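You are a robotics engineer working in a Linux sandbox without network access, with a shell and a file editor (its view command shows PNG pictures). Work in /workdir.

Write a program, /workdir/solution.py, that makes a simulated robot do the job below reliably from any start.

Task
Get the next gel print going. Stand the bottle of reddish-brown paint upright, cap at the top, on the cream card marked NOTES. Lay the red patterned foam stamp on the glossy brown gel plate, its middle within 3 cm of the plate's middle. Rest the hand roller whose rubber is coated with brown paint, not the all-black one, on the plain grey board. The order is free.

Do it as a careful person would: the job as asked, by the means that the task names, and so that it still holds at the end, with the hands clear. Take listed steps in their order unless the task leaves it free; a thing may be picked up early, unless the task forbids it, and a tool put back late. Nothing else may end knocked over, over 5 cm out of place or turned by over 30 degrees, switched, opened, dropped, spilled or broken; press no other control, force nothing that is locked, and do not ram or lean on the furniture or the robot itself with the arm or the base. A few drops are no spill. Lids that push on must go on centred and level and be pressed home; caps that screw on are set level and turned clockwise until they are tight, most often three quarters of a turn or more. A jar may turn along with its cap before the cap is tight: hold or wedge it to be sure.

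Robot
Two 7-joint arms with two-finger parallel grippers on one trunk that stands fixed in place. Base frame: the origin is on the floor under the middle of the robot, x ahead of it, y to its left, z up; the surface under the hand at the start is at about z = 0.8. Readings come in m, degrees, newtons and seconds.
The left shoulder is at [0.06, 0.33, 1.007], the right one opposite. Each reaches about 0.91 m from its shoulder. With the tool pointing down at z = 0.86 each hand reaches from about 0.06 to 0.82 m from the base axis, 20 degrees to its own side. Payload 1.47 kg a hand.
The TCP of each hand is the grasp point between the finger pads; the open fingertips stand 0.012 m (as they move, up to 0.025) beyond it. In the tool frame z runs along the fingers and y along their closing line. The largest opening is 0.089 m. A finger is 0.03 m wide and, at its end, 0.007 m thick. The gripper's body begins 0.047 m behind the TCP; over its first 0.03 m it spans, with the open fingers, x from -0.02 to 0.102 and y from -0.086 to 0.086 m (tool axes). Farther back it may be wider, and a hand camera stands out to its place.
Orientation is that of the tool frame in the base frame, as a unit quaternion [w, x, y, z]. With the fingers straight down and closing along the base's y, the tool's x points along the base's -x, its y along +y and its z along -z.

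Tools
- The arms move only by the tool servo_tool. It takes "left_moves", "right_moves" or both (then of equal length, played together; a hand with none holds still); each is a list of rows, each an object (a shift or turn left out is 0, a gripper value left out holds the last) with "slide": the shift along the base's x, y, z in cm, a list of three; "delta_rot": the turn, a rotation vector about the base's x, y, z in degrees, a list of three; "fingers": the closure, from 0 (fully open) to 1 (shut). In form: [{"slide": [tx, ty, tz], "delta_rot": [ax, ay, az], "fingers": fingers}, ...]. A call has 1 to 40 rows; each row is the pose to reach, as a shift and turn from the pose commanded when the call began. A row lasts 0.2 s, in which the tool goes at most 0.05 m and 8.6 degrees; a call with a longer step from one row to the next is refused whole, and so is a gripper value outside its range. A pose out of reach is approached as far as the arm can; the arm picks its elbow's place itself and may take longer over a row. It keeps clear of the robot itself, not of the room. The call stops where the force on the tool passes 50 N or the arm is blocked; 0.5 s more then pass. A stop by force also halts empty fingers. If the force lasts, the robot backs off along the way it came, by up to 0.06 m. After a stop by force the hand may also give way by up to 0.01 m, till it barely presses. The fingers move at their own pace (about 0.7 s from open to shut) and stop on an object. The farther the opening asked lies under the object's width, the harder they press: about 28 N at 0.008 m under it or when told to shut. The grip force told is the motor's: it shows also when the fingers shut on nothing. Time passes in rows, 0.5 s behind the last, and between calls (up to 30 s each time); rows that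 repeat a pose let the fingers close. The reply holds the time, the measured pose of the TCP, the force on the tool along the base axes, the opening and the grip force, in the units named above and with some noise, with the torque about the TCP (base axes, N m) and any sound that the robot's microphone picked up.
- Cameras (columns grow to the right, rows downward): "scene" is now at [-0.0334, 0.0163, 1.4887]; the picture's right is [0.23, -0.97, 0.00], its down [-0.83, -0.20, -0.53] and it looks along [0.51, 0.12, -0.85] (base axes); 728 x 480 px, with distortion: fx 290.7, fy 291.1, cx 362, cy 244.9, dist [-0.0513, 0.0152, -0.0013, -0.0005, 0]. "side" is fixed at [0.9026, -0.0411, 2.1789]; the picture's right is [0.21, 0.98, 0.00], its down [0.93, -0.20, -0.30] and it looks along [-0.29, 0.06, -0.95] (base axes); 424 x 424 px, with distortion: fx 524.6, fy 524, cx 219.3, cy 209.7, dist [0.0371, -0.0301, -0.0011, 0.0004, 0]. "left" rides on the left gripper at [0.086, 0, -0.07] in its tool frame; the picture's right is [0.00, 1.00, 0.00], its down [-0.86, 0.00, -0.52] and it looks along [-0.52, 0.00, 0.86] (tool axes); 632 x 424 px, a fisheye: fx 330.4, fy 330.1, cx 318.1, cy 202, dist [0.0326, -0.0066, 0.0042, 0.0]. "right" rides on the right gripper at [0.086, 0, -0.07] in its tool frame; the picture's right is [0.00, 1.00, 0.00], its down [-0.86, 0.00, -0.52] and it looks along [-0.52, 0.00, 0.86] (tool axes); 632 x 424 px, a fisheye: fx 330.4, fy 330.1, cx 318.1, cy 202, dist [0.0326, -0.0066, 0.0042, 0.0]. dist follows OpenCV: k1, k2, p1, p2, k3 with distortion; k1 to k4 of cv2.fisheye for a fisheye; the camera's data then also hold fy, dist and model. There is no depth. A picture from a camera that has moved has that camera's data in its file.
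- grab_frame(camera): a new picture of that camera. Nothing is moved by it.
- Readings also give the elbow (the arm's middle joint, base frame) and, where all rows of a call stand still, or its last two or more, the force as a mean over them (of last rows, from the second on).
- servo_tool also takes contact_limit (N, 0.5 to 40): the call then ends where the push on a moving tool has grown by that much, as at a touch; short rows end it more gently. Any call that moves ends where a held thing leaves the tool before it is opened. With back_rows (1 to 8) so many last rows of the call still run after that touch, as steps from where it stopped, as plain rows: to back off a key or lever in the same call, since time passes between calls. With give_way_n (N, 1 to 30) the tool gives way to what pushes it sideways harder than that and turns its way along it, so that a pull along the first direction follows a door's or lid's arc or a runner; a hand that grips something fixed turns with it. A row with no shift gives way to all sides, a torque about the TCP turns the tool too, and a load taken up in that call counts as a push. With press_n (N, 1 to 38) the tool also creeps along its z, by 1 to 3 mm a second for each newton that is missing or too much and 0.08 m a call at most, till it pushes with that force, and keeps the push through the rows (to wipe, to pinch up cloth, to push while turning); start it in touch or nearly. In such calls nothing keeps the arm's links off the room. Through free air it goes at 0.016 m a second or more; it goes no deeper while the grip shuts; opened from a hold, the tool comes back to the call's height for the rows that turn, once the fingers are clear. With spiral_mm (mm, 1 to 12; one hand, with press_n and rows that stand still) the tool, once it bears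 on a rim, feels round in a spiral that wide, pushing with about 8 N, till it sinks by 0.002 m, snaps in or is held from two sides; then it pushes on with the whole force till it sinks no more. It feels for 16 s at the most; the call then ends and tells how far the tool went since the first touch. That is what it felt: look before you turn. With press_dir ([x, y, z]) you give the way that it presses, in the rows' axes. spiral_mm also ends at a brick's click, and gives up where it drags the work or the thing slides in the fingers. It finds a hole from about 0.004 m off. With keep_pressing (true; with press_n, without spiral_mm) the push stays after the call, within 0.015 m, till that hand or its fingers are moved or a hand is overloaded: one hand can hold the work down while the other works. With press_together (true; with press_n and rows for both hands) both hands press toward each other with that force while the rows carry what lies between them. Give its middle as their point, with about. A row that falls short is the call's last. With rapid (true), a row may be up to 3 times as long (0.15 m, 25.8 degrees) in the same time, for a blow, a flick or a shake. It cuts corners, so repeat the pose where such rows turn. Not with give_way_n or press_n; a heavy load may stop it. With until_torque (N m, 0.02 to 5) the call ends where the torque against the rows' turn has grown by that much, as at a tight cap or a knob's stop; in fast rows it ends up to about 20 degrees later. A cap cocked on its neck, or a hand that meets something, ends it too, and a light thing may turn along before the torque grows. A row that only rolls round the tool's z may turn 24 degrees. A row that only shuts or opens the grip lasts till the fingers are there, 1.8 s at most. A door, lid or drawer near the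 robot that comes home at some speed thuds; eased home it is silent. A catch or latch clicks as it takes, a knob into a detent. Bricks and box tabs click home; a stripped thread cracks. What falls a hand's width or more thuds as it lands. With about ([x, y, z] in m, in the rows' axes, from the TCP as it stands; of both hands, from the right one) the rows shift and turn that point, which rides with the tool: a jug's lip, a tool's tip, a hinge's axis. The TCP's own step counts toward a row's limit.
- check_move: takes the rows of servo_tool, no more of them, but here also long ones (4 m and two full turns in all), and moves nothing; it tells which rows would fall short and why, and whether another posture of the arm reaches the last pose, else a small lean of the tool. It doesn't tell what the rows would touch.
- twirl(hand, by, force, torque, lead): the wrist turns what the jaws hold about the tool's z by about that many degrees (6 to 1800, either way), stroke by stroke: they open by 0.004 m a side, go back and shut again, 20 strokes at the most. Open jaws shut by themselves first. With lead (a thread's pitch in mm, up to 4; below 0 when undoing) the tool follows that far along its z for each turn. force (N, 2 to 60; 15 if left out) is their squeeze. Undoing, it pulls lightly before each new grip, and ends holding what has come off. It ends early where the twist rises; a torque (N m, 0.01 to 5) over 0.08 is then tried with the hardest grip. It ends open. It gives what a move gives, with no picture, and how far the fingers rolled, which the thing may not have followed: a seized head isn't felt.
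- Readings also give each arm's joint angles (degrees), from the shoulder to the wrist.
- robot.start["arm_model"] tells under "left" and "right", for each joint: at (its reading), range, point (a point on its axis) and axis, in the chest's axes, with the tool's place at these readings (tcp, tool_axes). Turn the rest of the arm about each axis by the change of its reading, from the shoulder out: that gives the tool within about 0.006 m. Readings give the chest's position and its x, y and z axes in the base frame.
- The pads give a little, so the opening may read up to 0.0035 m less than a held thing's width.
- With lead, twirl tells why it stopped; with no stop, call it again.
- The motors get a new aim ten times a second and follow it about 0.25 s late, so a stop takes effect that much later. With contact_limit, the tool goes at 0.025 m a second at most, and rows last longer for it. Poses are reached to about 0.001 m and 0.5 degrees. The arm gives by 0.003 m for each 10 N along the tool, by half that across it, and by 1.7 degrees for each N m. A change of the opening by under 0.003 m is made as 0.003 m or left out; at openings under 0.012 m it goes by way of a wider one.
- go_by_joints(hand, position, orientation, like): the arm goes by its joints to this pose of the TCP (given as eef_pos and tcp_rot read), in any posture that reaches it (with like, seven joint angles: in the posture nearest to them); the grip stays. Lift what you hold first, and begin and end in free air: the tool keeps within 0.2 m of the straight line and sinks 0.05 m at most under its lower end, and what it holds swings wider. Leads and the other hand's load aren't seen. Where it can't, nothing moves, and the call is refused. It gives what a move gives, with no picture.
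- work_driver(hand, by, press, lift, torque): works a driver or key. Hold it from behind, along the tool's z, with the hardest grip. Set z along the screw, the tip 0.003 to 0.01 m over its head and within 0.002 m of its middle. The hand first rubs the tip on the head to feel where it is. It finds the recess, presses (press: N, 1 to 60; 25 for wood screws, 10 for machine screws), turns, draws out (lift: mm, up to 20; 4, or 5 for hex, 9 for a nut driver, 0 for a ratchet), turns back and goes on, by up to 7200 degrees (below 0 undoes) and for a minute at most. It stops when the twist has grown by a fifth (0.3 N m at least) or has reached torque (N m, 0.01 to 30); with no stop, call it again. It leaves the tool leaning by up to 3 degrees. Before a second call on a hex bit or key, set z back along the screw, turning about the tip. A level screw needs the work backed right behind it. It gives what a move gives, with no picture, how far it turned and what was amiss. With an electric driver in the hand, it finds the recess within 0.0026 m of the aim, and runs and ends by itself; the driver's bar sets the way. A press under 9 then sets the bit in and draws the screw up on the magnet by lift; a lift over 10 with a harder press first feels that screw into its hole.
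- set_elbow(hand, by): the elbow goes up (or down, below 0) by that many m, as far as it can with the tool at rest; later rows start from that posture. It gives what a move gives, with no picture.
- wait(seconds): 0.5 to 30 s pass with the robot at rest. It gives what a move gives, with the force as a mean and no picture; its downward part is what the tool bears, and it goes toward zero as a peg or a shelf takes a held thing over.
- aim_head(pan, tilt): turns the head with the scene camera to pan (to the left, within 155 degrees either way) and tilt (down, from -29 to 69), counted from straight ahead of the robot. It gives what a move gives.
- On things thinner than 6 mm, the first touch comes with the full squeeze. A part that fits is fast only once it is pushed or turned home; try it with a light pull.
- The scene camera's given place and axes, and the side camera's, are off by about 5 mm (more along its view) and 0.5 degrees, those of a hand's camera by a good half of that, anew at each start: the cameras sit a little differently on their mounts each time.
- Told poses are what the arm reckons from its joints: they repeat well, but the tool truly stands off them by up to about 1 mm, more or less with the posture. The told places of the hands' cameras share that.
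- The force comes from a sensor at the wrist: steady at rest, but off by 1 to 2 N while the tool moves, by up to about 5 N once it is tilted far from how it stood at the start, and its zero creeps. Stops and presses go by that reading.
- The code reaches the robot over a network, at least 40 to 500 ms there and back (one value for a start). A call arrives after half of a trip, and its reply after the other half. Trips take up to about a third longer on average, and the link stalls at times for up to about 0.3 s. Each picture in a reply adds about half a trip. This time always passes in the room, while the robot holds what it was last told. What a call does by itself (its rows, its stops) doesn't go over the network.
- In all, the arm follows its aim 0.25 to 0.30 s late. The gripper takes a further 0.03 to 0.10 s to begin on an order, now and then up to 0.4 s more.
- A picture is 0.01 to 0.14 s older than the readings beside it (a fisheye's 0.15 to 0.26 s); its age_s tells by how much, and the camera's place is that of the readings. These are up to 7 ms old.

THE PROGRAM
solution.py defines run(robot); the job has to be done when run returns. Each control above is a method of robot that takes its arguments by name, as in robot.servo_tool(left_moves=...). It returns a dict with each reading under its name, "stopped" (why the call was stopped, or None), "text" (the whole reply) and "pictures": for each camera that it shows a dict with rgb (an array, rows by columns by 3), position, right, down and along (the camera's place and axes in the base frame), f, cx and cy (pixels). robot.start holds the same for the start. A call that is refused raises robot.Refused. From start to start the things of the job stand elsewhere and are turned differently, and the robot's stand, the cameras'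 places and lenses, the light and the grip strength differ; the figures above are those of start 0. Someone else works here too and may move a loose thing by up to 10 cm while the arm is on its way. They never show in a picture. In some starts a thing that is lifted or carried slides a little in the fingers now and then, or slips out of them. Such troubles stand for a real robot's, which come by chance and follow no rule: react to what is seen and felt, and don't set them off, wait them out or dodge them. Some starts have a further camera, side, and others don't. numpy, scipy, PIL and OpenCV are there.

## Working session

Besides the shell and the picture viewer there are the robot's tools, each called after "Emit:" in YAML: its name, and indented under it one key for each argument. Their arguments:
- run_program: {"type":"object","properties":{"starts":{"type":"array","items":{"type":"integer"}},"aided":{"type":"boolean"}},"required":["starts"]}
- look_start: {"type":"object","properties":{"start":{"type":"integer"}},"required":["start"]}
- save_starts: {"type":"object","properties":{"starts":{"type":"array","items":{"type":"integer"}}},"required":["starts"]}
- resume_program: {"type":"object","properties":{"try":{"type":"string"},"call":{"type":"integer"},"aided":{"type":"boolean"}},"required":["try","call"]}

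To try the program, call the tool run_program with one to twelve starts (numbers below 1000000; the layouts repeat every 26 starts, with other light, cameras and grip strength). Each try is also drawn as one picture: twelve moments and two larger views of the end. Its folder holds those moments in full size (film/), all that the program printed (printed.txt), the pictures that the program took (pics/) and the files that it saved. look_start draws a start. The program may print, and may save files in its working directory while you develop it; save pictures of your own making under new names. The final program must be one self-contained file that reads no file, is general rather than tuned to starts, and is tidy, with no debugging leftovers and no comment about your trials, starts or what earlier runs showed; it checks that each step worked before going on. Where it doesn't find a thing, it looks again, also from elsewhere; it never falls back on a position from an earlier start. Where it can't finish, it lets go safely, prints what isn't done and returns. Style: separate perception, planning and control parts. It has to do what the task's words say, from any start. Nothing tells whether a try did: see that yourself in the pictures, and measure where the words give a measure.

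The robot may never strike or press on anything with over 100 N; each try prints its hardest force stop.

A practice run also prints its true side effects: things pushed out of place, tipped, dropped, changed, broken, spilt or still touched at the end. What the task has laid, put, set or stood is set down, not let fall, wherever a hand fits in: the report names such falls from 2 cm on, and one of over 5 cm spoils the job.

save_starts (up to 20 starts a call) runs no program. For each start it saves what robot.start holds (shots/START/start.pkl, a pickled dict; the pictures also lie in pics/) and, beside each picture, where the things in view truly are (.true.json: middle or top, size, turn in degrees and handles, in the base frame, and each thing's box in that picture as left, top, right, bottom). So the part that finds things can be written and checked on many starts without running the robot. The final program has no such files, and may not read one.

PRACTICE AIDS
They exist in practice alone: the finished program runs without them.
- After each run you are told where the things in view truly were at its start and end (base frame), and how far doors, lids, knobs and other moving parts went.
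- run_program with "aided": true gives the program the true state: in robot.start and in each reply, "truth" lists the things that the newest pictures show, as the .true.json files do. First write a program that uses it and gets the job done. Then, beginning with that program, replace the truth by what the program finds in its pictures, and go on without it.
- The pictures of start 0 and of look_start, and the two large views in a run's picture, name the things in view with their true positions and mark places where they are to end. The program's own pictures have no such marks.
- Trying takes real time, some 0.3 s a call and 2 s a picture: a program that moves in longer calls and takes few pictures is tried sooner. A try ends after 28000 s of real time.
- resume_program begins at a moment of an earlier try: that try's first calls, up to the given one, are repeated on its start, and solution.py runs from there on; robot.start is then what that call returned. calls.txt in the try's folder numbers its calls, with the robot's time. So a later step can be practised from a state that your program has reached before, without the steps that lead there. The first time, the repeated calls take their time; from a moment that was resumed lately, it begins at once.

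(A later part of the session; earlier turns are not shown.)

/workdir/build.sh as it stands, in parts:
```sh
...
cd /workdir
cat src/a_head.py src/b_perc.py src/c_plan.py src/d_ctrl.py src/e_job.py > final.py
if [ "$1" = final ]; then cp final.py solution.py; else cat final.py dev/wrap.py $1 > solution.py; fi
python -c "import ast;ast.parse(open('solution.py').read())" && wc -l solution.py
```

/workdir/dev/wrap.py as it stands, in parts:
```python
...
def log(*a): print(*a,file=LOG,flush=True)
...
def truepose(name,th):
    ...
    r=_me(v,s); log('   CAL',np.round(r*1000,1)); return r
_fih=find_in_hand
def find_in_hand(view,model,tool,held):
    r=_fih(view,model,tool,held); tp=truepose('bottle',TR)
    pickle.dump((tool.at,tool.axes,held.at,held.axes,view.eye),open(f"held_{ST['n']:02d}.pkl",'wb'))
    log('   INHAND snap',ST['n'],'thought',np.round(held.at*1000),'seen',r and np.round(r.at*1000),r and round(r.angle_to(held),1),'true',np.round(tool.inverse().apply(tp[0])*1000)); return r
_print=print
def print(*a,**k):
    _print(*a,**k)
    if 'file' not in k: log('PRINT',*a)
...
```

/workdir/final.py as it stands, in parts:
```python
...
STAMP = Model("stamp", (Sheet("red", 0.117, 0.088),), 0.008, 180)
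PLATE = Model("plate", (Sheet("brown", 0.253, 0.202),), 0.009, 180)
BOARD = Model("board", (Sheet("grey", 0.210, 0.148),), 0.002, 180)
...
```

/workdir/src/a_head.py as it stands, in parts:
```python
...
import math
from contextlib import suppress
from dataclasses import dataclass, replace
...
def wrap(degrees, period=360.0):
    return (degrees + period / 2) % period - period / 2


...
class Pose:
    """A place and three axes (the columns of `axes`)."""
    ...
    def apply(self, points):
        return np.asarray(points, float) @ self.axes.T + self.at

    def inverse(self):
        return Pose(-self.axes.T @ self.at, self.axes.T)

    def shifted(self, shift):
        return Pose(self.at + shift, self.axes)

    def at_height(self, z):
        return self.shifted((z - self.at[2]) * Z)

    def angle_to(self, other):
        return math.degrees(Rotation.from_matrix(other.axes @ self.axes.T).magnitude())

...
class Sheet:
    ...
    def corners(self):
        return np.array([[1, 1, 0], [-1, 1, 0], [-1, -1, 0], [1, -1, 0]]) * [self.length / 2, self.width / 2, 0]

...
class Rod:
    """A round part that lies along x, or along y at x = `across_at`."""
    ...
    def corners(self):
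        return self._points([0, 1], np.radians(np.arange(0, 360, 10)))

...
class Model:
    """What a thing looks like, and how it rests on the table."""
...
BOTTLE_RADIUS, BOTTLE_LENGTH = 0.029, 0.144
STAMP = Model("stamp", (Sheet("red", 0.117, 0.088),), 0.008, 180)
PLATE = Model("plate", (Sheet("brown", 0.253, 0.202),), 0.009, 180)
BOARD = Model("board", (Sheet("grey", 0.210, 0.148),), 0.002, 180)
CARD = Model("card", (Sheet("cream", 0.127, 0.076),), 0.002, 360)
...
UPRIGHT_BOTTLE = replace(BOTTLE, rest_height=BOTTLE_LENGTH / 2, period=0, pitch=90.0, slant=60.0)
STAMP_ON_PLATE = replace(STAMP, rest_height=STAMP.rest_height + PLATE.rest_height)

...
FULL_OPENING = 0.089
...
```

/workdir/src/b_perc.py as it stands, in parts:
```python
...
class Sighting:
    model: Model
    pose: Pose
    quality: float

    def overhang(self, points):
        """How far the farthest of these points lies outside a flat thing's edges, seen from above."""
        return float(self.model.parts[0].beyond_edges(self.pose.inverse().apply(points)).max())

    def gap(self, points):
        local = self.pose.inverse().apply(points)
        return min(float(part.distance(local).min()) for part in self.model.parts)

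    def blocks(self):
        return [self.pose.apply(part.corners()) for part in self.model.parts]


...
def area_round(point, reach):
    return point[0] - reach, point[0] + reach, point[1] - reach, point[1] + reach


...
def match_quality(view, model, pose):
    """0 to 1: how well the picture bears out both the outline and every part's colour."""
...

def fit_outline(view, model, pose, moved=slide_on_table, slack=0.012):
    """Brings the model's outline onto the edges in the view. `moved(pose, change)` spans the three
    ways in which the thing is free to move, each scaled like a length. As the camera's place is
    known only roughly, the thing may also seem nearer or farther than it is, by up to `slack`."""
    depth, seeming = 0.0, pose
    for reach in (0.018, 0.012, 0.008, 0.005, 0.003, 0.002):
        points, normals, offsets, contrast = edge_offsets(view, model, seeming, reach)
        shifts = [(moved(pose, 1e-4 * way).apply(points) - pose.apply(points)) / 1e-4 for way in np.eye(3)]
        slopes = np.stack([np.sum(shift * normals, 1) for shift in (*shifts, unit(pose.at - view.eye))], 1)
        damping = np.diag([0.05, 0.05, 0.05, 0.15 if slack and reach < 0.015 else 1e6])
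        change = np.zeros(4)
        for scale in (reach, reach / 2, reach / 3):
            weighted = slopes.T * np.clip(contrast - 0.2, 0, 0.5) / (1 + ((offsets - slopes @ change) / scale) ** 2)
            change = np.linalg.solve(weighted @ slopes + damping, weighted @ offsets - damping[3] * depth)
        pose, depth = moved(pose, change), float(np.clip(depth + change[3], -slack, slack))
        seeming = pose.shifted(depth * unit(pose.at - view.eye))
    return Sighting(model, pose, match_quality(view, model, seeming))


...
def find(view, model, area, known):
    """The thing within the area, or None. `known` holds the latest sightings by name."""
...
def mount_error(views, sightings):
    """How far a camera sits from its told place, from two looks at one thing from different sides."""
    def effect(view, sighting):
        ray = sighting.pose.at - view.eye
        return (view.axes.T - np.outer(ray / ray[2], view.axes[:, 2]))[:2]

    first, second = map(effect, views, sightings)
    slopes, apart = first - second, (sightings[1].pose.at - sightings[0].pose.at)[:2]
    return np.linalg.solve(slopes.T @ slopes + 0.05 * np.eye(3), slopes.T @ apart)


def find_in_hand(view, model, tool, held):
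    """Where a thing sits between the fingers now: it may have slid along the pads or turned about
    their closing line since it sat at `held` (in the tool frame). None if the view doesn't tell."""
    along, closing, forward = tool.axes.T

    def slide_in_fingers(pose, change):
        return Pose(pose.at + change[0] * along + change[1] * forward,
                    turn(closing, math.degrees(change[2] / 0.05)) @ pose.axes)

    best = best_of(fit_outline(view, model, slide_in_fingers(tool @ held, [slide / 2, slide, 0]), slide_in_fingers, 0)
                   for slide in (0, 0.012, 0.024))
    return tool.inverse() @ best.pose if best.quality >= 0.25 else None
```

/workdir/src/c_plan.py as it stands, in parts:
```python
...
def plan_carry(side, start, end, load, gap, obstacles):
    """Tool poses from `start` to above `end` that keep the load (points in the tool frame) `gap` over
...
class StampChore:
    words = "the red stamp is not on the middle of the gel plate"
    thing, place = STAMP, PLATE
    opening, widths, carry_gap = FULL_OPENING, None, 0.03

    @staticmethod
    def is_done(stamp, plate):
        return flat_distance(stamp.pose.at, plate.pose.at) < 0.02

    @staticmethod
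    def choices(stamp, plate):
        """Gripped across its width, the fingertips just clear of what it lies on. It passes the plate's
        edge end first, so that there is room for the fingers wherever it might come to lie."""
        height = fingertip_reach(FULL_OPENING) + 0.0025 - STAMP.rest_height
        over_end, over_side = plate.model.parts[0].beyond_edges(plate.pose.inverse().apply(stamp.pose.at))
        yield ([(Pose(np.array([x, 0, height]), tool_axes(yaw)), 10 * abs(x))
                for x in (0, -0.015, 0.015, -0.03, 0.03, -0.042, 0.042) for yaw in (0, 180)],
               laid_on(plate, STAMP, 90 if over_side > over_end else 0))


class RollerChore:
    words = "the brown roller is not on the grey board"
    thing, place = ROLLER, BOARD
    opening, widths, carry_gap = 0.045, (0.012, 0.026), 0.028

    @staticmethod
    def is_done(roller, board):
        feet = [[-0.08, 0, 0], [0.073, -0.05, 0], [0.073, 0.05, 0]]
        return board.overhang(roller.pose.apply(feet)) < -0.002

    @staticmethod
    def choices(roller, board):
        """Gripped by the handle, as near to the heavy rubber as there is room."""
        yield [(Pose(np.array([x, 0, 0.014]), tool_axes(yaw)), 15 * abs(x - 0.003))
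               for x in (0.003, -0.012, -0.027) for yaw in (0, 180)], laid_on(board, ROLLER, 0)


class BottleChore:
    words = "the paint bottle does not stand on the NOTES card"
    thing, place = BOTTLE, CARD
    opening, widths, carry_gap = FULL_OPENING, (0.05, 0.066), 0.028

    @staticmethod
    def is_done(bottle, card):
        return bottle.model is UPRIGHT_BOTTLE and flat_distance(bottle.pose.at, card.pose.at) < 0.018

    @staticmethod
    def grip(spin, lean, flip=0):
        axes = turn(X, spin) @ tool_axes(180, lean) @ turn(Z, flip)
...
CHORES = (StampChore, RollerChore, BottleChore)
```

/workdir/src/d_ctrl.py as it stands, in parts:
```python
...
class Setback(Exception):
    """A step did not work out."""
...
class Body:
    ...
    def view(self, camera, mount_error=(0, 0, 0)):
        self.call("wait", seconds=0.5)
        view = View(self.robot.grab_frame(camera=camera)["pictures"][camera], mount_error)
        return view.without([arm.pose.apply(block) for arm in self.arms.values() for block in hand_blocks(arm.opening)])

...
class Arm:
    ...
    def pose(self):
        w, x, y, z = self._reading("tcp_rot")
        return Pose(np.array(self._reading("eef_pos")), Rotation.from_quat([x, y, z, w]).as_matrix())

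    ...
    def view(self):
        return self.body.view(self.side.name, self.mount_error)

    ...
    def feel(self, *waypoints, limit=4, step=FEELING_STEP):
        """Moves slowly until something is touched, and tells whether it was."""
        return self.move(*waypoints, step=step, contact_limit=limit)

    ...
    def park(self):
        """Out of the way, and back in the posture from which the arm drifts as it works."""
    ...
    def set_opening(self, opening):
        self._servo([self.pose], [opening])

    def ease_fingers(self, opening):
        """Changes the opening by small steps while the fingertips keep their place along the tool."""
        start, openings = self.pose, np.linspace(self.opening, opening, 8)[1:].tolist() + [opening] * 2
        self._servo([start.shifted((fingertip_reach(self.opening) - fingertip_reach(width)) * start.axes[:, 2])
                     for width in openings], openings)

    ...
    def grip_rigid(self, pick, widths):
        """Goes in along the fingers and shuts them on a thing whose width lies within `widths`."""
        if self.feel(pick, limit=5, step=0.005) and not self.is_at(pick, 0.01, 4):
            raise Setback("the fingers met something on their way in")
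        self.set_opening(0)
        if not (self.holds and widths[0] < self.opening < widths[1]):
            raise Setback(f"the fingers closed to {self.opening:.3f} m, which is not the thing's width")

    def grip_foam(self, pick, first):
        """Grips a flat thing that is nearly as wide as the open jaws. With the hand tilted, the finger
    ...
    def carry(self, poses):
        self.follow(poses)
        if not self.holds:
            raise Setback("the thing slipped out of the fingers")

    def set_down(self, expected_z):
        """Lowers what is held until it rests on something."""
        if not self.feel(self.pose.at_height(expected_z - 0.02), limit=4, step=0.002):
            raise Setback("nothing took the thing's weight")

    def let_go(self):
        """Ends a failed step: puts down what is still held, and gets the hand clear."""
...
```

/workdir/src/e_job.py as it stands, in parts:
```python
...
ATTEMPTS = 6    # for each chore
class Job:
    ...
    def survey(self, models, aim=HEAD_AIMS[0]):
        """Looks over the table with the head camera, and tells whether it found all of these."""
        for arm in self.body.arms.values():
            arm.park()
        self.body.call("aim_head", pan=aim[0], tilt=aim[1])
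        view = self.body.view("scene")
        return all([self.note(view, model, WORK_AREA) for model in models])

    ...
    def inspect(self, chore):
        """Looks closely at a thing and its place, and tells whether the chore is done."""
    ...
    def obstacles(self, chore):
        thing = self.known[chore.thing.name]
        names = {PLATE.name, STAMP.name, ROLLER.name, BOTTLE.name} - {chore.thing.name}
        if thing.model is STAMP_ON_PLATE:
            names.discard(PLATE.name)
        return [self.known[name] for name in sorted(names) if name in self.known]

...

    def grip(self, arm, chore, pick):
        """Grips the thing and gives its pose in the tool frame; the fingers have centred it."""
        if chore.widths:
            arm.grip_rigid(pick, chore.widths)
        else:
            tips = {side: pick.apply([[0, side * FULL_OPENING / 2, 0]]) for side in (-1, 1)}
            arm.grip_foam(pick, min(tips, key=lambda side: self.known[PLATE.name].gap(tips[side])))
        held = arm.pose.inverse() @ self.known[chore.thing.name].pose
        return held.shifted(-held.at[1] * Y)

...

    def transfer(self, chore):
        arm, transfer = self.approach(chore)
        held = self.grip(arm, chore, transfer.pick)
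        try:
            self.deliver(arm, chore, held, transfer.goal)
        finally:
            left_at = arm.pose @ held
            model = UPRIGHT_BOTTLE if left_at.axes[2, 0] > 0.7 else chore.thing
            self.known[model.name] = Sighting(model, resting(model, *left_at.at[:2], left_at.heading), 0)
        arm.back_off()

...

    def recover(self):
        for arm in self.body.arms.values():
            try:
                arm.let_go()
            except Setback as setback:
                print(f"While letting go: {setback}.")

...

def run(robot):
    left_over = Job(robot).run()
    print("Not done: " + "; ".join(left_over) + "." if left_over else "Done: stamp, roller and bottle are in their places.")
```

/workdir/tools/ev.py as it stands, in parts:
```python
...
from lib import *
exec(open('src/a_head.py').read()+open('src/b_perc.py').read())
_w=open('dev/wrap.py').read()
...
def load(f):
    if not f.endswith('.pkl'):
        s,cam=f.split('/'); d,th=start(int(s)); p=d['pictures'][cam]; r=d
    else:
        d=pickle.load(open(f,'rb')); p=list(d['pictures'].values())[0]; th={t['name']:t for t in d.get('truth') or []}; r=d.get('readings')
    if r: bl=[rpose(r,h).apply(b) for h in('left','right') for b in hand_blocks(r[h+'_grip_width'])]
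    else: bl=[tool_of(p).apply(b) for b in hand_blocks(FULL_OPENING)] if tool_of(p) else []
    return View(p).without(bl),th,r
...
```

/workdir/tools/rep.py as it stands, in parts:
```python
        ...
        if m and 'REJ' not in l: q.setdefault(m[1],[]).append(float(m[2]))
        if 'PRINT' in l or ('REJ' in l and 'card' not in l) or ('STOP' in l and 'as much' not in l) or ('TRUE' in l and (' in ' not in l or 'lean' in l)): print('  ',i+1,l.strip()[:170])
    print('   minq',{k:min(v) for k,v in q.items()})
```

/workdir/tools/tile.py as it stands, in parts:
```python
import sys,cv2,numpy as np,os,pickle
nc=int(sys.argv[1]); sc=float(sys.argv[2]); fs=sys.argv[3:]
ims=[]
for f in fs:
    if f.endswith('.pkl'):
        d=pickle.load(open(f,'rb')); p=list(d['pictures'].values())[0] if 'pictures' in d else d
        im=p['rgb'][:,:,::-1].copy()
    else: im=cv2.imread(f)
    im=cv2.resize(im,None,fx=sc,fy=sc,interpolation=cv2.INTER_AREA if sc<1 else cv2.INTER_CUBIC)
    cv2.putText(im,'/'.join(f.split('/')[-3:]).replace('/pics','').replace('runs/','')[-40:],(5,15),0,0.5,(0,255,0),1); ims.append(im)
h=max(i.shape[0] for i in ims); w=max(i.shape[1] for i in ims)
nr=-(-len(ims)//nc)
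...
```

Emit:
run_program:
  starts: [1,3,4,5]
  aided: true

```text
start 1: the program ran to its end; ended at 322 s after 126 calls; force stops 0; side effects: none; picture: runs/014_start1/film.png
truly, at the start (base frame, m): burnt sienna paint bottle middle [0.602, -0.11, 0.829], turned -90.0 degrees; chipboard journal card middle [0.802, 0.107, 0.801], turned -28.0 degrees; damask foam stamp middle [0.399, 0.396, 0.804], turned 106.0 degrees; gel plate face top [0.53, 0.1, 0.809], turned -90.0 degrees; sienna brayer middle [0.37, -0.1, 0.813], turned -90.0 degrees; greyboard cover middle [0.415, -0.286, 0.801], turned -62.0 degrees; sienna brayer roller middle [0.45, -0.1, 0.816], turned to -2.6 degrees (shut 0.0, open 360.0); burnt sienna paint bottle lid middle [0.53, -0.11, 0.829], turned to 0.0 degrees (shut 0.0, open 150.0); gel printing plate middle [0.53, 0.1, 0.804], turned -90.0 degrees
truly, at the end (base frame, m): burnt sienna paint bottle middle [0.804, 0.109, 0.87], turned 45.0 degrees; chipboard journal card middle [0.802, 0.107, 0.801], turned -28.0 degrees; damask foam stamp middle [0.53, 0.1, 0.813], turned -1.0 degrees; gel plate face top [0.53, 0.1, 0.809], turned -90.0 degrees; sienna brayer middle [0.41, -0.289, 0.816], turned -62.0 degrees; greyboard cover middle [0.415, -0.286, 0.801], turned -62.0 degrees
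truly, parts that move: sienna brayer roller turns from 0 (shut) to 360 (open) degrees: -2.6 at the start, -4.2 to -2.6 on the way, -4.2 at the end; burnt sienna paint bottle lid turns from 0 (shut) to 150 (open) degrees: 0 at the start, 0 to 0 on the way, -0 at the end; lime green paint bottle lid turns from 0 (shut) to 150 (open) degrees: 0 at the start, 0 to 0 on the way, 0 at the end; spare black brayer roller turns from 0 (shut) to 360 (open) degrees: 0 at the start, 0 to 0 on the way, 0 at the end
Done: stamp, roller and bottle are in their places.

start 3: the program ran to its end; ended at 389 s after 166 calls; force stops 0; side effects: none; picture: runs/014_start3/film.png
truly, at the start (base frame, m): burnt sienna paint bottle middle [0.553, -0.06, 0.829], turned -90.0 degrees; chipboard journal card middle [0.752, 0.133, 0.801], turned -108.0 degrees; damask foam stamp middle [0.328, 0.484, 0.804], turned 87.0 degrees; gel plate face top [0.48, 0.15, 0.809], turned -90.0 degrees; sienna brayer middle [0.369, -0.08, 0.813], turned -46.0 degrees; greyboard cover middle [0.406, -0.311, 0.801], turned -122.0 degrees; burnt sienna paint bottle lid middle [0.48, -0.06, 0.829], turned to 0.0 degrees (shut 0.0, open 150.0); sienna brayer roller middle [0.426, -0.024, 0.816], turned to -2.5 degrees (shut 0.0, open 360.0); gel printing plate middle [0.48, 0.15, 0.804], turned -90.0 degrees; bottom tea-dyed page middle [0.71, -0.285, 0.8], its own corners [[0.567, -0.182, 0.8], [0.574, -0.398, 0.801], [0.853, -0.388, 0.8], [0.846, -0.172, 0.8]], 100% lying open; middle tea-dyed page middle [0.713, -0.289, 0.801], its own corners [[0.574, -0.18, 0.8], [0.573, -0.396, 0.801], [0.852, -0.398, 0.8], [0.853, -0.182, 0.801]], 100% lying open; top tea-dyed page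 middle [0.716, -0.293, 0.801], its own corners [[0.582, -0.178, 0.801], [0.571, -0.394, 0.801], [0.85, -0.408, 0.801], [0.861, -0.192, 0.801]], 100% lying open
truly, at the end (base frame, m): burnt sienna paint bottle middle [0.752, 0.133, 0.87], turned 35.0 degrees; chipboard journal card middle [0.752, 0.133, 0.801], turned -108.0 degrees; damask foam stamp middle [0.48, 0.15, 0.813], turned 0.0 degrees; gel plate face top [0.48, 0.15, 0.809], turned -90.0 degrees; sienna brayer middle [0.4, -0.307, 0.816], turned -122.0 degrees; greyboard cover middle [0.406, -0.311, 0.801], turned -122.0 degrees; sienna brayer roller middle [0.468, -0.349, 0.818], turned to -6.0 degrees (shut 0.0, open 360.0)
truly, parts that move: burnt sienna paint bottle lid turns from 0 (shut) to 150 (open) degrees: 0 at the start, 0 to 0 on the way, -0 at the end; sienna brayer roller turns from 0 (shut) to 360 (open) degrees: -2.5 at the start, -6 to -1.6 on the way, -6 at the end; spare black brayer roller turns from 0 (shut) to 360 (open) degrees: 0 at the start, 0 to 0 on the way, 0 at the end; lime green paint bottle lid turns from 0 (shut) to 150 (open) degrees: 0 at the start, 0 to 0 on the way, 0 at the end; pewter grey paint tube lid turns from 0 (shut) to 150 (open) degrees: -0 at the start, -0 to -0 on the way, -0 at the end; turquoise paint tube lid turns from 0 (shut) to 150 (open) degrees: -0 at the start, -0 to -0 on the way, -0 at the end
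Setback with the stamp: the left arm was stopped in row 16 (left hand): the held thing left the tool; the commanded pose is now the measured one.
Done: stamp, roller and bottle are in their places.

start 4: the program ran to its end; ended at 320 s after 128 calls; force stops 0; side effects: none; picture: runs/014_start4/film.png
truly, at the start (base frame, m): burnt sienna paint bottle middle [0.552, -0.06, 0.829], turned -90.0 degrees; chipboard journal card middle [0.794, 0.094, 0.801], turned 5.0 degrees; damask foam stamp middle [0.448, 0.378, 0.804], turned 80.0 degrees; gel plate face top [0.48, 0.15, 0.809], turned -90.0 degrees; sienna brayer middle [0.32, -0.05, 0.814], turned -90.0 degrees; greyboard cover middle [0.369, -0.184, 0.801], turned -16.0 degrees; gel printing plate middle [0.48, 0.15, 0.804], turned -90.0 degrees; sienna brayer roller middle [0.4, -0.05, 0.817], turned to -2.6 degrees (shut 0.0, open 360.0); burnt sienna paint bottle lid middle [0.48, -0.06, 0.829], turned to 0.0 degrees (shut 0.0, open 150.0)
truly, at the end (base frame, m): burnt sienna paint bottle middle [0.795, 0.094, 0.87], turned 45.0 degrees; chipboard journal card middle [0.794, 0.094, 0.801], turned 5.0 degrees; damask foam stamp middle [0.48, 0.149, 0.813], turned 0.0 degrees; gel plate face top [0.48, 0.15, 0.809], turned -90.0 degrees; sienna brayer middle [0.368, -0.191, 0.816], turned -16.0 degrees; greyboard cover middle [0.369, -0.184, 0.801], turned -16.0 degrees
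truly, parts that move: sienna brayer roller turns from 0 (shut) to 360 (open) degrees: -2.6 at the start, -2.8 to -1.9 on the way, -1.9 at the end; burnt sienna paint bottle lid turns from 0 (shut) to 150 (open) degrees: 0 at the start, 0 to 0 on the way, -0 at the end; pewter grey paint tube lid turns from 0 (shut) to 150 (open) degrees: -0 at the start, -0 to -0 on the way, -0 at the end; turquoise paint tube lid turns from 0 (shut) to 150 (open) degrees: -0 at the start, -0 to -0 on the way, -0 at the end; lime green paint bottle lid turns from 0 (shut) to 150 (open) degrees: 0 at the start, 0 to 0 on the way, 0 at the end; spare black brayer roller turns from 0 (shut) to 360 (open) degrees: 0 at the start, 0 to 0 on the way, 0 at the end
Done: stamp, roller and bottle are in their places.

start 5: the program ran to its end; ended at 274 s after 123 calls; force stops 0; side effects: none; picture: runs/014_start5/film.png
truly, at the start (base frame, m): burnt sienna paint bottle middle [0.552, -0.06, 0.829], turned -90.0 degrees; chipboard journal card middle [0.764, 0.179, 0.801], turned -18.0 degrees; damask foam stamp middle [0.455, 0.558, 0.804], turned -50.0 degrees; gel plate face top [0.48, 0.15, 0.809], turned -90.0 degrees; sienna brayer middle [0.372, -0.056, 0.813], turned 72.0 degrees; greyboard cover middle [0.39, -0.236, 0.801], turned -158.0 degrees; burnt sienna paint bottle lid middle [0.48, -0.06, 0.829], turned to 0.0 degrees (shut 0.0, open 150.0); sienna brayer roller middle [0.296, -0.032, 0.816], turned to -2.5 degrees (shut 0.0, open 360.0); gel printing plate middle [0.48, 0.15, 0.804], turned -90.0 degrees; pebble stencil middle [0.758, 0.462, 0.801], its own corners [[0.697, 0.669, 0.8], [0.551, 0.402, 0.802], [0.818, 0.255, 0.803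], [0.964, 0.523, 0.8]], 100% lying open; small teal and brown print middle [0.793, 0.351, 0.8], its own corners [[0.71, 0.382, 0.8], [0.784, 0.263, 0.8], [0.876, 0.32, 0.801], [0.802, 0.439, 0.8]], 100% lying open
truly, at the end (base frame, m): burnt sienna paint bottle middle [0.765, 0.178, 0.87], turned 30.0 degrees; chipboard journal card middle [0.764, 0.179, 0.801], turned -18.0 degrees; damask foam stamp middle [0.48, 0.15, 0.813], turned 180.0 degrees; gel plate face top [0.48, 0.15, 0.809], turned -90.0 degrees; sienna brayer middle [0.391, -0.243, 0.816], turned 20.0 degrees; greyboard cover middle [0.39, -0.236, 0.801], turned -158.0 degrees
truly, parts that move: burnt sienna paint bottle lid turns from 0 (shut) to 150 (open) degrees: 0 at the start, 0 to 0 on the way, -0 at the end; sienna brayer roller turns from 0 (shut) to 360 (open) degrees: -2.5 at the start, -4.2 to -2.5 on the way, -4 at the end; spare black brayer roller turns from 0 (shut) to 360 (open) degrees: 0 at the start, 0 to 0 on the way, 0 at the end; lime green paint bottle lid turns from 0 (shut) to 150 (open) degrees: 0 at the start, 0 to 0 on the way, 0 at the end; pewter grey paint tube lid turns from 0 (shut) to 150 (open) degrees: -0 at the start, -0 to -0 on the way, -0 at the end
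Done: stamp, roller and bottle are in their places.
```

```bash
cd /workdir && grep -h "CAL\|INHAND\|GBJ" runs/014_start{1,3,4,5}/log.txt | cut -c1-160; echo; sed -n '18,50p' runs/014_start3/log.txt | cut -c1-200
```

```text
[2] t8 GBJ left [-59, -29, -2, 126, -1, 83, -89] 
[4] t16 GBJ right [-59, -29, -2, 126, -1, 83, -89] 
   CAL [1.6 3.7 0. ]
[51] t130 GBJ left [-59, -29, -2, 126, -1, 83, -89] 
   CAL [-0.4 -0.3  0. ]
   INHAND snap 19 thought [-12.   0.  11.] seen None None true [-12.  -1.  11.]
   INHAND snap 20 thought [-12.   0.  11.] seen None None true [-12.   0.  12.]
[103] t264 GBJ left [-59, -28, -2, 126, -1, 83, -89] 
[115] t298 GBJ left [-59, -29, -2, 126, -1, 83, -89] 
[2] t8 GBJ left [-59, -29, -2, 126, -1, 83, -89] 
[4] t15 GBJ right [-59, -28, -2, 126, -1, 83, -89] 
   CAL [ 2.  -1.1  0.1]
   CAL [-1.2  1.2  0. ]
   INHAND snap 22 thought [-11.   0.  10.] seen None None true [-11.  -1.  10.]
   INHAND snap 23 thought [-11.   0.  10.] seen None None true [ 3.  0. 34.]
[120] t291 GBJ left [-59, -29, -2, 126, -1, 83, -89] 
   INHAND snap 27 thought [-12.   0.  10.] seen None None true [-11.   0.   8.]
   INHAND snap 28 thought [-12.   0.  10.] seen None None true [-35.  -1.  21.]
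[145] t345 GBJ left [-59, -29, -2, 126, -1, 83, -89] 
[2] t7 GBJ left [-59, -29, -2, 126, -1, 83, -89] 
[4] t15 GBJ right [-59, -28, -2, 126, -1, 83, -89] 
   CAL [3.3 6.1 0.2]
   CAL [-1.   0.3 -0. ]
[59] t142 GBJ right [-59, -29, -2, 126, -1, 83, -89] 
[73] t180 GBJ right [-59, -29, -2, 126, -1, 83, -89] 
   INHAND snap 20 thought [-12.   0.  11.] seen None None true [-10.   1.  10.]
   INHAND snap 21 thought [-12.   0.  11.] seen None None true [-11.  -0.  11.]
[106] t263 GBJ left [-59, -29, -2, 126, -1, 83, -89] 
[124] t307 GBJ left [-59, -29, -2, 126, -1, 83, -89] 
[2] t7 GBJ left [-59, -29, -2, 126, -1, 83, -89] 
[4] t15 GBJ right [-59, -28, -2, 126, -1, 83, -89] 
   CAL [1.7 1.2 0. ]
[50] t109 GBJ left [-59, -29, -2, 126, -1, 83, -89] 
   CAL [ 2.4 -1.7  0. ]
[75] t158 GBJ right [-59, -29, -2, 126, -1, 83, -89] 
   INHAND snap 19 thought [-12.   0.  10.] seen None None true [-14.   0.  11.]
   INHAND snap 20 thought [-12.   0.  10.] seen None None true [-13.  -1.  10.]
[101] t223 GBJ left [-59, -29, -2, 126, -1, 83, -89] 
[123] t274 GBJ left [-59, -29, -2, 126, -1, 83, -89] 

[15] snap 4 left
   see stamp q0.99 [0.329 0.483] 177 err [ 1. -1.] 0.1 
[16] t44 L n25   [0.2195, 0.6197, 1.0772] q [-68, -29, 5, 126, 2, 83, -92] ez 1.289 F [-0.1, 0.0, 0.1] w 0.0887 0.2 
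[17] t49 L n19   [0.4581, 0.1111, 0.9995] q [-72, -90, 64, 112, 54, 94, 48] ez 1.0319 F [-0.2, 0.3, 0.1] w 0.0887 0.0 
[19] snap 5 left
   see plate q0.89 [0.48  0.149] -0 err [ 0. -1.] -0.3 
[20] t56 L n20   [0.2199, 0.6202, 1.0765] q [-69, -28, 6, 126, 3, 83, -93] ez 1.2891 F [0.0, -0.1, 0.2] w 0.0887 0.0 
[21] t58 L n9   [0.3285, 0.4832, 0.9548] q [-64, -37, 30, 147, 19, 67, -50] ez 1.2688 F [0.1, 0.0, 0.3] w 0.0887 0.0 
[23] snap 6 left
   see stamp q0.99 [0.329 0.483] 177 err [ 1. -1.] -0.0 
[24] t61 L n1  f0.00 [0.3285, 0.4834, 0.955] q [-64, -37, 30, 147, 19, 67, -50] ez 1.2688 F [0.1, 0.0, 0.3] w 0.0887 0.2 
[25] t63 L n6   [0.329, 0.4829, 0.8947] q [-64, -32, 35, 154, 21, 55, -50] ez 1.2791 F [0.3, 0.0, 0.4] w 0.0887 0.0 
[26] t65 L n5   [0.3279, 0.4726, 0.8368] q [-63, -28, 44, 163, 21, 37, -42] ez 1.2832 F [0.3, 0.2, 0.3] w 0.0887 0.0 
[27] t68 L n10 feel  [0.3285, 0.4731, 0.8205] q [-64, -25, 46, 164, 20, 32, -41] ez 1.2881 F [-0.1, -0.1, 0.4] w 0.0887 0.1 
[28] t70 L n7   [0.3283, 0.4847, 0.8203] q [-68, -24, 48, 163, 20, 32, -42] ez 1.2889 F [0.0, -0.3, 0.4] w 0.0887 0.1 
[29] t73 L n10 feel  [0.329, 0.4895, 0.8149] q [-70, -18, 42, 159, 20, 35, -48] ez 1.2979 F [-0.2, 0.1, 0.4] w 0.0887 0.0 
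      TRUE ask foam stamp [0.328, 0.486, 0.804] -> [0.328, 0.49, 0.804] yaw 87.0 -> 87.0 tilt 0  in left: [-1. -0. 11.]
[30] t76 L n9  f0.33 [0.3294, 0.4896, 0.823] q [-69, -19, 41, 159, 21, 38, -49] ez 1.2971 F [0.1, 0.0, 0.2] w 0.0639 11.7 
[31] t80 L n40   [0.3294, 0.4292, 0.8454] q [-50, -29, 33, 162, 22, 44, -86] ez 1.2849 F [0.1, 0.4, 0.2] w 0.0595 0.0 STOP 16 (left hand): the held thing left the tool; the comma
      TRUE ask foam stamp [0.329, 0.49, 0.804] -> [0.33, 0.432, 0.804] yaw 87.0 -> 49.0 tilt 0  in left: [-2. -2. 41.]
PRINT Setback with the stamp: the left arm was stopped in row 16 (left hand): the held thing left the tool; the commanded pose is now the measured one.
[32] t82 L n1  f0.00 [0.3293, 0.4295, 0.8454] q [-50, -29, 32, 162, 22, 44, -86] ez 1.285 F [0.0, -0.1, 0.5] w 0.0884 0.1 
[33] t84 L n7   [0.3292, 0.4288, 0.9253] q [-50, -39, 27, 154, 19, 63, -86] ez 1.2641 F [-0.1, 0.1, 0.4] w 0.0884 0.1 
[34] t85 L n1  f0.00 [0.3292, 0.4287, 0.9251] q [-50, -39, 27, 154, 19, 63, -86] ez 1.264 F [-0.1, 0.0, 0.3] w 0.0884 0.1 
[35] t88 L n13   [0.2942, 0.4424, 1.0004] q [-54, -62, 3, 162, 34, 72, -81] ez 1.192 F [0.0, -0.2, -0.2] w 0.0884 0.2 
[37] snap 7 left
   see stamp q1.00 [0.33  0.431] 139 err [-0. -1.] 0.3 
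[38] t94 L n16   [0.4733, 0.1857, 1.0] q [-28, -17, 31, 131, 45, 64, -98] ez 1.3008 F [0.3, 0.0, -0.1] w 0.0884 0.0 
[40] snap 8 left
   see plate q0.88 [0.48 0.15] -0 err [-0. -0.] -0.1 
[41] t100 L n14   [0.3297, 0.4311, 0.954] q [-49, -40, 24, 151, 17, 68, -77] ez 1.2618 F [0.3, 0.1, 0.3] w 0.0884 0.1 
[43] snap 9 left
   see stamp q0.99 [0.33  0.431] 139 err [-0. -1.] 0.1 
```

```bash
cd /workdir && grep -h " ez " runs/014_start*/log.txt | awk '{for(i=1;i<=NF;i++) if($i=="ez") print $(i+1), $0}' | sort -n | head -8 | cut -c1-130; python tools/tile.py 3 0.7 runs/014_start3/snap_2[2378]_left.pkl runs/014_start4/snap_2[01]_left.pkl
```

```text
0.992 [98] t250 L n24 feel  [0.8013, 0.1128, 0.8896] q [-36, 92, 85, 77, -54, 29, -42] ez 0.992 F [4.1, -1.4, 1.3] w 0.0575 27.5 S
0.992 [99] t251 L n1  f0.00 [0.8013, 0.1127, 0.8896] q [-36, 92, 85, 77, -54, 29, -42] ez 0.992 F [3.9, -1.3, 1.2] w 0.0888 0.1 
0.9939 [101] t248 L n24 feel  [0.7927, 0.0976, 0.8881] q [-36, 91, 83, 80, -56, 26, -40] ez 0.9939 F [-0.7, -2.1, -0.9] w 0.0576 2
0.9939 [102] t250 L n1  f0.00 [0.7927, 0.0976, 0.8882] q [-36, 91, 83, 80, -56, 26, -40] ez 0.9939 F [-0.9, -1.9, 0.9] w 0.0888 0.
1.0059 [71] t179 R n27   [0.4213, -0.2496, 0.9994] q [-87, -96, 58, 116, 48, 109, 62] ez 1.0059 F [0.2, -0.3, -0.1] w 0.0888 0.0 
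1.006 [98] t242 L n19   [0.7927, 0.0979, 0.9151] q [-37, 89, 85, 80, -56, 28, -38] ez 1.006 F [-0.7, -1.8, -2.1] w 0.0576 21.0 
1.009 [95] t244 L n18   [0.8009, 0.1135, 0.915] q [-37, 89, 85, 78, -52, 30, -42] ez 1.009 F [3.9, -1.2, -1.6] w 0.0575 27.7 
1.017 [100] t254 L n8   [0.7568, 0.1896, 0.9373] q [-53, 88, 87, 93, -52, 32, -41] ez 1.017 F [3.8, -1.5, 1.3] w 0.0888 0.0 
```

View /workdir/view/t.png

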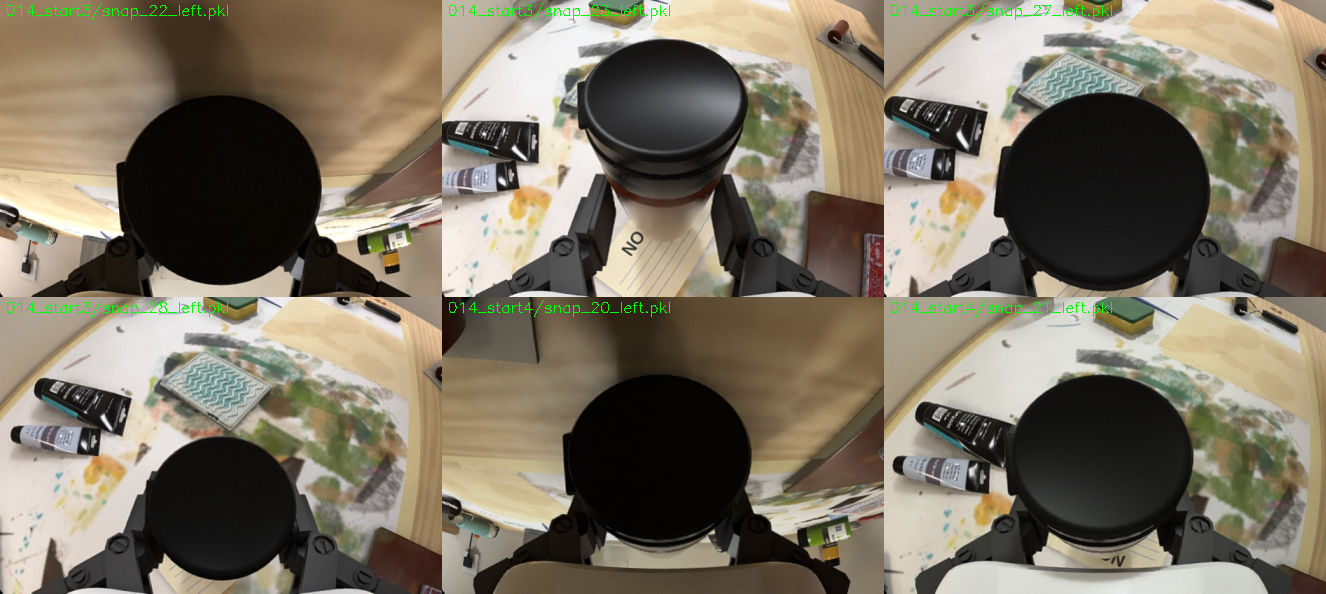

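```bash
cd /workdir && python - <<'EOF'
P='src/b_perc.py'
s=open(P).read()
a=s.index('def find_in_hand')
s=s[:a]+'''def find_held_bottle(view, tool, held):
    """Where the bottle sits in the tool frame, by its cap in the hand's own camera, or None. It may
    have slid along the pads since it sat at `held`."""
    def slide_on_pads(pose, change):
        return pose.shifted(tool.axes @ [change[0], 0, change[1]])

    best = best_of(fit_outline(view, BOTTLE_CAP, slide_on_pads(tool @ held, slide), slide_on_pads, slack=0)
                   for slide in itertools.product((0, -0.018, 0.012), (0, 0.018)))
    return tool.inverse() @ best.pose if best.quality >= 0.3 else None
'''
open(P,'w').write(s)
H='src/a_head.py'
s=open(H).read()
s=s.replace('''STAMP_ON_PLATE =''','''BOTTLE_CAP = Model("cap", (Rod("black", 0.066, 0.070, 0.028, 0.028),), BOTTLE_RADIUS, 360)
STAMP_ON_PLATE =''')
open(H,'w').write(s)
EOF
cat > tools/evh.py <<'EOF'
exec(open('tools/ev.py').read())
import re
for d in [d for p in sys.argv[1:] for d in sorted(glob.glob(f'runs/{p}*'))]:
    tr={int(m[1]):np.array(m[2].split(),float) for m in re.finditer(r'INHAND snap (\d+).*true \[(.*?)\]',open(d+'/log.txt').read())}
    for h in sorted(glob.glob(d+'/held_*.pkl')):
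        n=int(h[-6:-4]); ta,tx,ha,hx,eye=pickle.load(open(h,'rb')); v,th,_=load(glob.glob(f'{d}/snap_{n:02d}_*')[0]); v.eye=eye
        tool,held=Pose(ta,tx),Pose(ha,hx); Q=[]; _b=best_of
        def best_of(x):
            x=list(x); Q.extend(x); return _b(x)
        r=find_held_bottle(v,tool,held); best_of=_b
        print(d[5:],n,'q',np.round(sorted([q.quality for q in Q])[::-1],2),'true',tr[n],'err',r and np.round(r.at*1000-tr[n]),'along,radial',r and np.round(held.axes.T@(r.at*1000-tr[n])))
EOF
python tools/evh.py 014
```

```text
014_start1 19 q [0.62 0.62 0.62 0.62 0.62 0.62] true [-12.  -1.  11.] err [-2.  1.  3.] along,radial [-3. -1. -2.]
014_start1 20 q [0.57 0.57 0.57 0.57 0.57 0.57] true [-12.   0.  12.] err [-2. -0.  2.] along,radial [-3. -0. -1.]
014_start3 22 q [0.74 0.74 0.74 0.71 0.71 0.71] true [-11.  -1.  10.] err [-1.  1.  2.] along,radial [-2. -1. -1.]
014_start3 23 q [0.89 0.87 0.87 0.87 0.   0.  ] true [ 3.  0. 34.] err [ 0.  0. -2.] along,radial [1. 0. 2.]
014_start3 27 q [0.33 0.33 0.33 0.33 0.33 0.33] true [-11.   0.   8.] err [0. 0. 1.] along,radial [ 0. -1. -0.]
014_start3 28 q [0.38 0.36 0.36 0.26 0.   0.  ] true [-35.  -1.  21.] err [-1.  1.  1.] along,radial [-1. -1.  0.]
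014_start4 20 q [1. 1. 1. 1. 1. 1.] true [-10.   1.  10.] err [-5. -1.  8.] along,radial [-8.  1. -5.]
014_start4 21 q [0.93 0.93 0.93 0.93 0.93 0.93] true [-11.  -0.  11.] err [-4.  0.  7.] along,radial [-7.  0. -4.]
014_start5 19 q [0.85 0.85 0.85 0.85 0.85 0.85] true [-14.   0.  11.] err [-0.  0.  1.] along,radial [-1. -0. -1.]
014_start5 20 q [0.85 0.85 0.85 0.85 0.85 0.85] true [-13.  -1.  10.] err [-1.  1.  2.] along,radial [-2. -1. -2.]
```

```bash
cd /workdir && python - <<'EOF'
def sub(f,a,b,n=1):
    s=open(f).read(); assert s.count(a)>=1,(f,a); open(f,'w').write(s.replace(a,b) if n==0 else s.replace(a,b,n))
P='src/b_perc.py'
sub(P,'''    quality: float

''','''    quality: float
    depth: float = 0.0      # how much farther away it seemed than it is

''')
sub(P,'match_quality(view, model, seeming))','match_quality(view, model, seeming), depth)')
sub(P,'best.quality >= 0.3 else None','best.quality >= 0.2 else None')
EOF
cat > tools/dep.py <<'EOF'
exec(open('tools/ev.py').read())
import re
M={m.name:m for m in (STAMP,PLATE,BOARD)}
for d in sorted(glob.glob(f'runs/{sys.argv[1]}*')):
    o={}
    for l in open(d+'/log.txt'):
        m=re.match(r'\[\d+\] snap (\d+) (\w+)',l)
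        if m: f=f'{d}/snap_{int(m[1]):02d}_{m[2]}.pkl'; cam=m[2]; continue
        m=re.match(r'\s+see (\w+) q',l)
        if not m or 'scene' in f or m[1] not in M or 'REJ' in l: continue
        v,th,rd=load(f); mod=M[m[1]]; tp=truepose(mod.name,th)
        if not tp: continue
        r=find(v,mod,area_round(tp[0],0.2),{})
        if r: o.setdefault((cam,m[1]),[]).append(round(r.depth*1000))
    print(d,o)
EOF
python tools/dep.py 014
```

```text
runs/014_start1 {('left', 'stamp'): [7, 7, 8], ('left', 'plate'): [4, 5, 5], ('left', 'board'): [7], ('right', 'board'): [3, 3, 3]}
runs/014_start3 {('left', 'stamp'): [5, 6, 3, 5, 3], ('left', 'plate'): [3, 1, 1, 2], ('right', 'board'): [6, 6, 6, 6]}
runs/014_start4 {('left', 'stamp'): [12, 12, 12], ('left', 'plate'): [11, 11, 11], ('right', 'board'): [5, 5, 5], ('left', 'board'): [11]}
runs/014_start5 {('left', 'stamp'): [5, 6, 5], ('left', 'plate'): [3, 3, 3], ('left', 'board'): [4, 3], ('right', 'board'): [2, 1]}
```

```bash
cd /workdir && python - <<'EOF'
def sub(f,a,b,n=1):
    s=open(f).read(); assert s.count(a)>=1,(f,a); open(f,'w').write(s.replace(a,b) if n==0 else s.replace(a,b,n))
H='src/a_head.py'
sub(H,'0.117, 0.088','0.1155, 0.087'); sub(H,'0.253, 0.202','0.252, 0.201'); sub(H,'0.210, 0.148','0.2085, 0.147')
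sub(H,'from contextlib import suppress','from contextlib import contextmanager, suppress')
P='src/b_perc.py'
sub(P,'slack=0.012','slack=0.015')
sub(P,'''    return np.linalg.solve(slopes.T @ slopes + 0.05 * np.eye(3), slopes.T @ apart)
''','''    error = np.linalg.solve(slopes.T @ slopes + 0.05 * np.eye(3), slopes.T @ apart)
    return np.array([error[0], error[1], -np.mean([sighting.depth for sighting in sightings])])
''')
sub('src/c_plan.py','(0.05, 0.066), 0.028','(0.05, 0.066), 0.034')
D='src/d_ctrl.py'
sub(D,'''        """Lowers what is held until it rests on something."""
        if not self.feel(self.pose.at_height(expected_z - 0.02), limit=4, step=0.002):
            raise Setback("nothing took the thing's weight")
''','''        """Lowers what is held until it rests on something. A touch that comes early is tried again."""
        for _ in range(3):
            if not self.feel(self.pose.at_height(expected_z - 0.02), limit=4, step=0.002):
                raise Setback("nothing took the thing's weight")
            if self.pose.at[2] < expected_z + 0.006:
                return
''')
E='src/e_job.py'
s=open(E).read()
a=s.index('    def grip(self'); b=s.index('    def transfer(self')
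s=s[:a]+'''    @staticmethod
    def check_hold(arm, chore, held):
        """The thing's pose in the tool frame now. Only the bottle's place is so small that a slide matters."""
        seen = find_held_bottle(arm.view(), arm.pose, held) if chore is BottleChore else None
        return seen or held

    def grip(self, arm, chore, pick):
        """Grips the thing and gives its pose in the tool frame; the fingers have centred it."""
        if chore.widths:
            arm.grip_rigid(pick, chore.widths)
        else:
            tips = {side: pick.apply([[0, side * FULL_OPENING / 2, 0]]) for side in (-1, 1)}
            arm.grip_foam(pick, min(tips, key=lambda side: self.known[PLATE.name].gap(tips[side])))
        held = arm.pose.inverse() @ self.known[chore.thing.name].pose
        return self.check_hold(arm, chore, held.shifted(-held.at[1] * Y))

    def deliver(self, arm, chore, held, goal):
        """Carries what is held to its goal, sets it down and opens the fingers."""
        others = [thing for thing in self.obstacles(chore) if thing.model is not chore.place]
        for _ in range(3):
            load = held.apply(chore.thing.corners())
            arm.carry(plan_carry(arm.side, arm.pose, goal @ held.inverse(), load, chore.carry_gap, others))
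            earlier, held = held, self.check_hold(arm, chore, held)
            if np.linalg.norm(held.at - earlier.at) < 0.005:
                break
        arm.set_down((goal @ held.inverse()).at[2])
        if chore.widths:
            arm.set_opening(chore.opening)
        else:
            arm.ease_fingers(chore.opening)

'''+s[b:]
a=s.index('    def recover'); b=s.index('def run(robot)')
s=s[:a]+'''    @contextmanager
    def guarded(self, what):
        """After a setback, both hands let go safely, and the job goes on."""
        try:
            yield
        except Setback as setback:
            print(f"Setback with the {what}: {setback}.")
            for arm in self.body.arms.values():
                try:
                    arm.let_go()
                except Setback as further:
                    print(f"While letting go: {further}.")

    def see_to(self, chore):
        """Works at a chore until a close look finds it done, and tells whether it is."""
        while True:
            with self.guarded(chore.thing.name):
                if self.inspect(chore):
                    return True
                if self.attempts[chore] < ATTEMPTS:
                    self.transfer(chore)
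            if self.attempts[chore] == ATTEMPTS:
                return False
            self.attempts[chore] += 1

    def run(self):
        """Gives what is not done. Whenever something was handled, the other chores are looked at again."""
        with self.guarded("first look"):
            self.survey([model for chore in CHORES for model in (chore.thing, chore.place)])
        waiting, done = list(CHORES), {}
        while waiting:
            chore = waiting.pop(0)
            attempts = self.attempts[chore]
            done[chore] = self.see_to(chore)
            if self.attempts[chore] > attempts:
                waiting += [other for other in CHORES if other is not chore and other not in waiting]
        for arm in self.body.arms.values():
            with self.guarded(f"{arm.side.name} arm"):
                arm.park()
        return [chore.words for chore in CHORES if not done[chore]]


'''+s[b:]
open(E,'w').write(s)
W='dev/wrap.py'
sub(W,'''_fih=find_in_hand
def find_in_hand(view,model,tool,held):
    r=_fih(view,model,tool,held)''','''_fih=find_held_bottle
def find_held_bottle(view,tool,held):
    r=_fih(view,tool,held)''')
sub(W,"r and round(r.angle_to(held),1),'true',np.round(tool.inverse().apply(tp[0])*1000))","'true',tp and np.round(tool.inverse().apply(tp[0])*1000))")
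sub('tools/rep.py',"('STOP' in l and 'as much' not in l) or ('TRUE' in l and (' in ' not in l or 'lean' in l))","('STOP' in l and 'force on the tool changed' not in l and 'held thing' not in l) or ('TRUE' in l and ' in ' not in l) or 'seen None' in l")
EOF
cat > tools/pr.sh <<'EOF'
for d in runs/$1*; do echo "== $d"; cat $d/printed.txt | cut -c1-${2:-200}; done
EOF
./build.sh
```

```text
1250 solution.py
```

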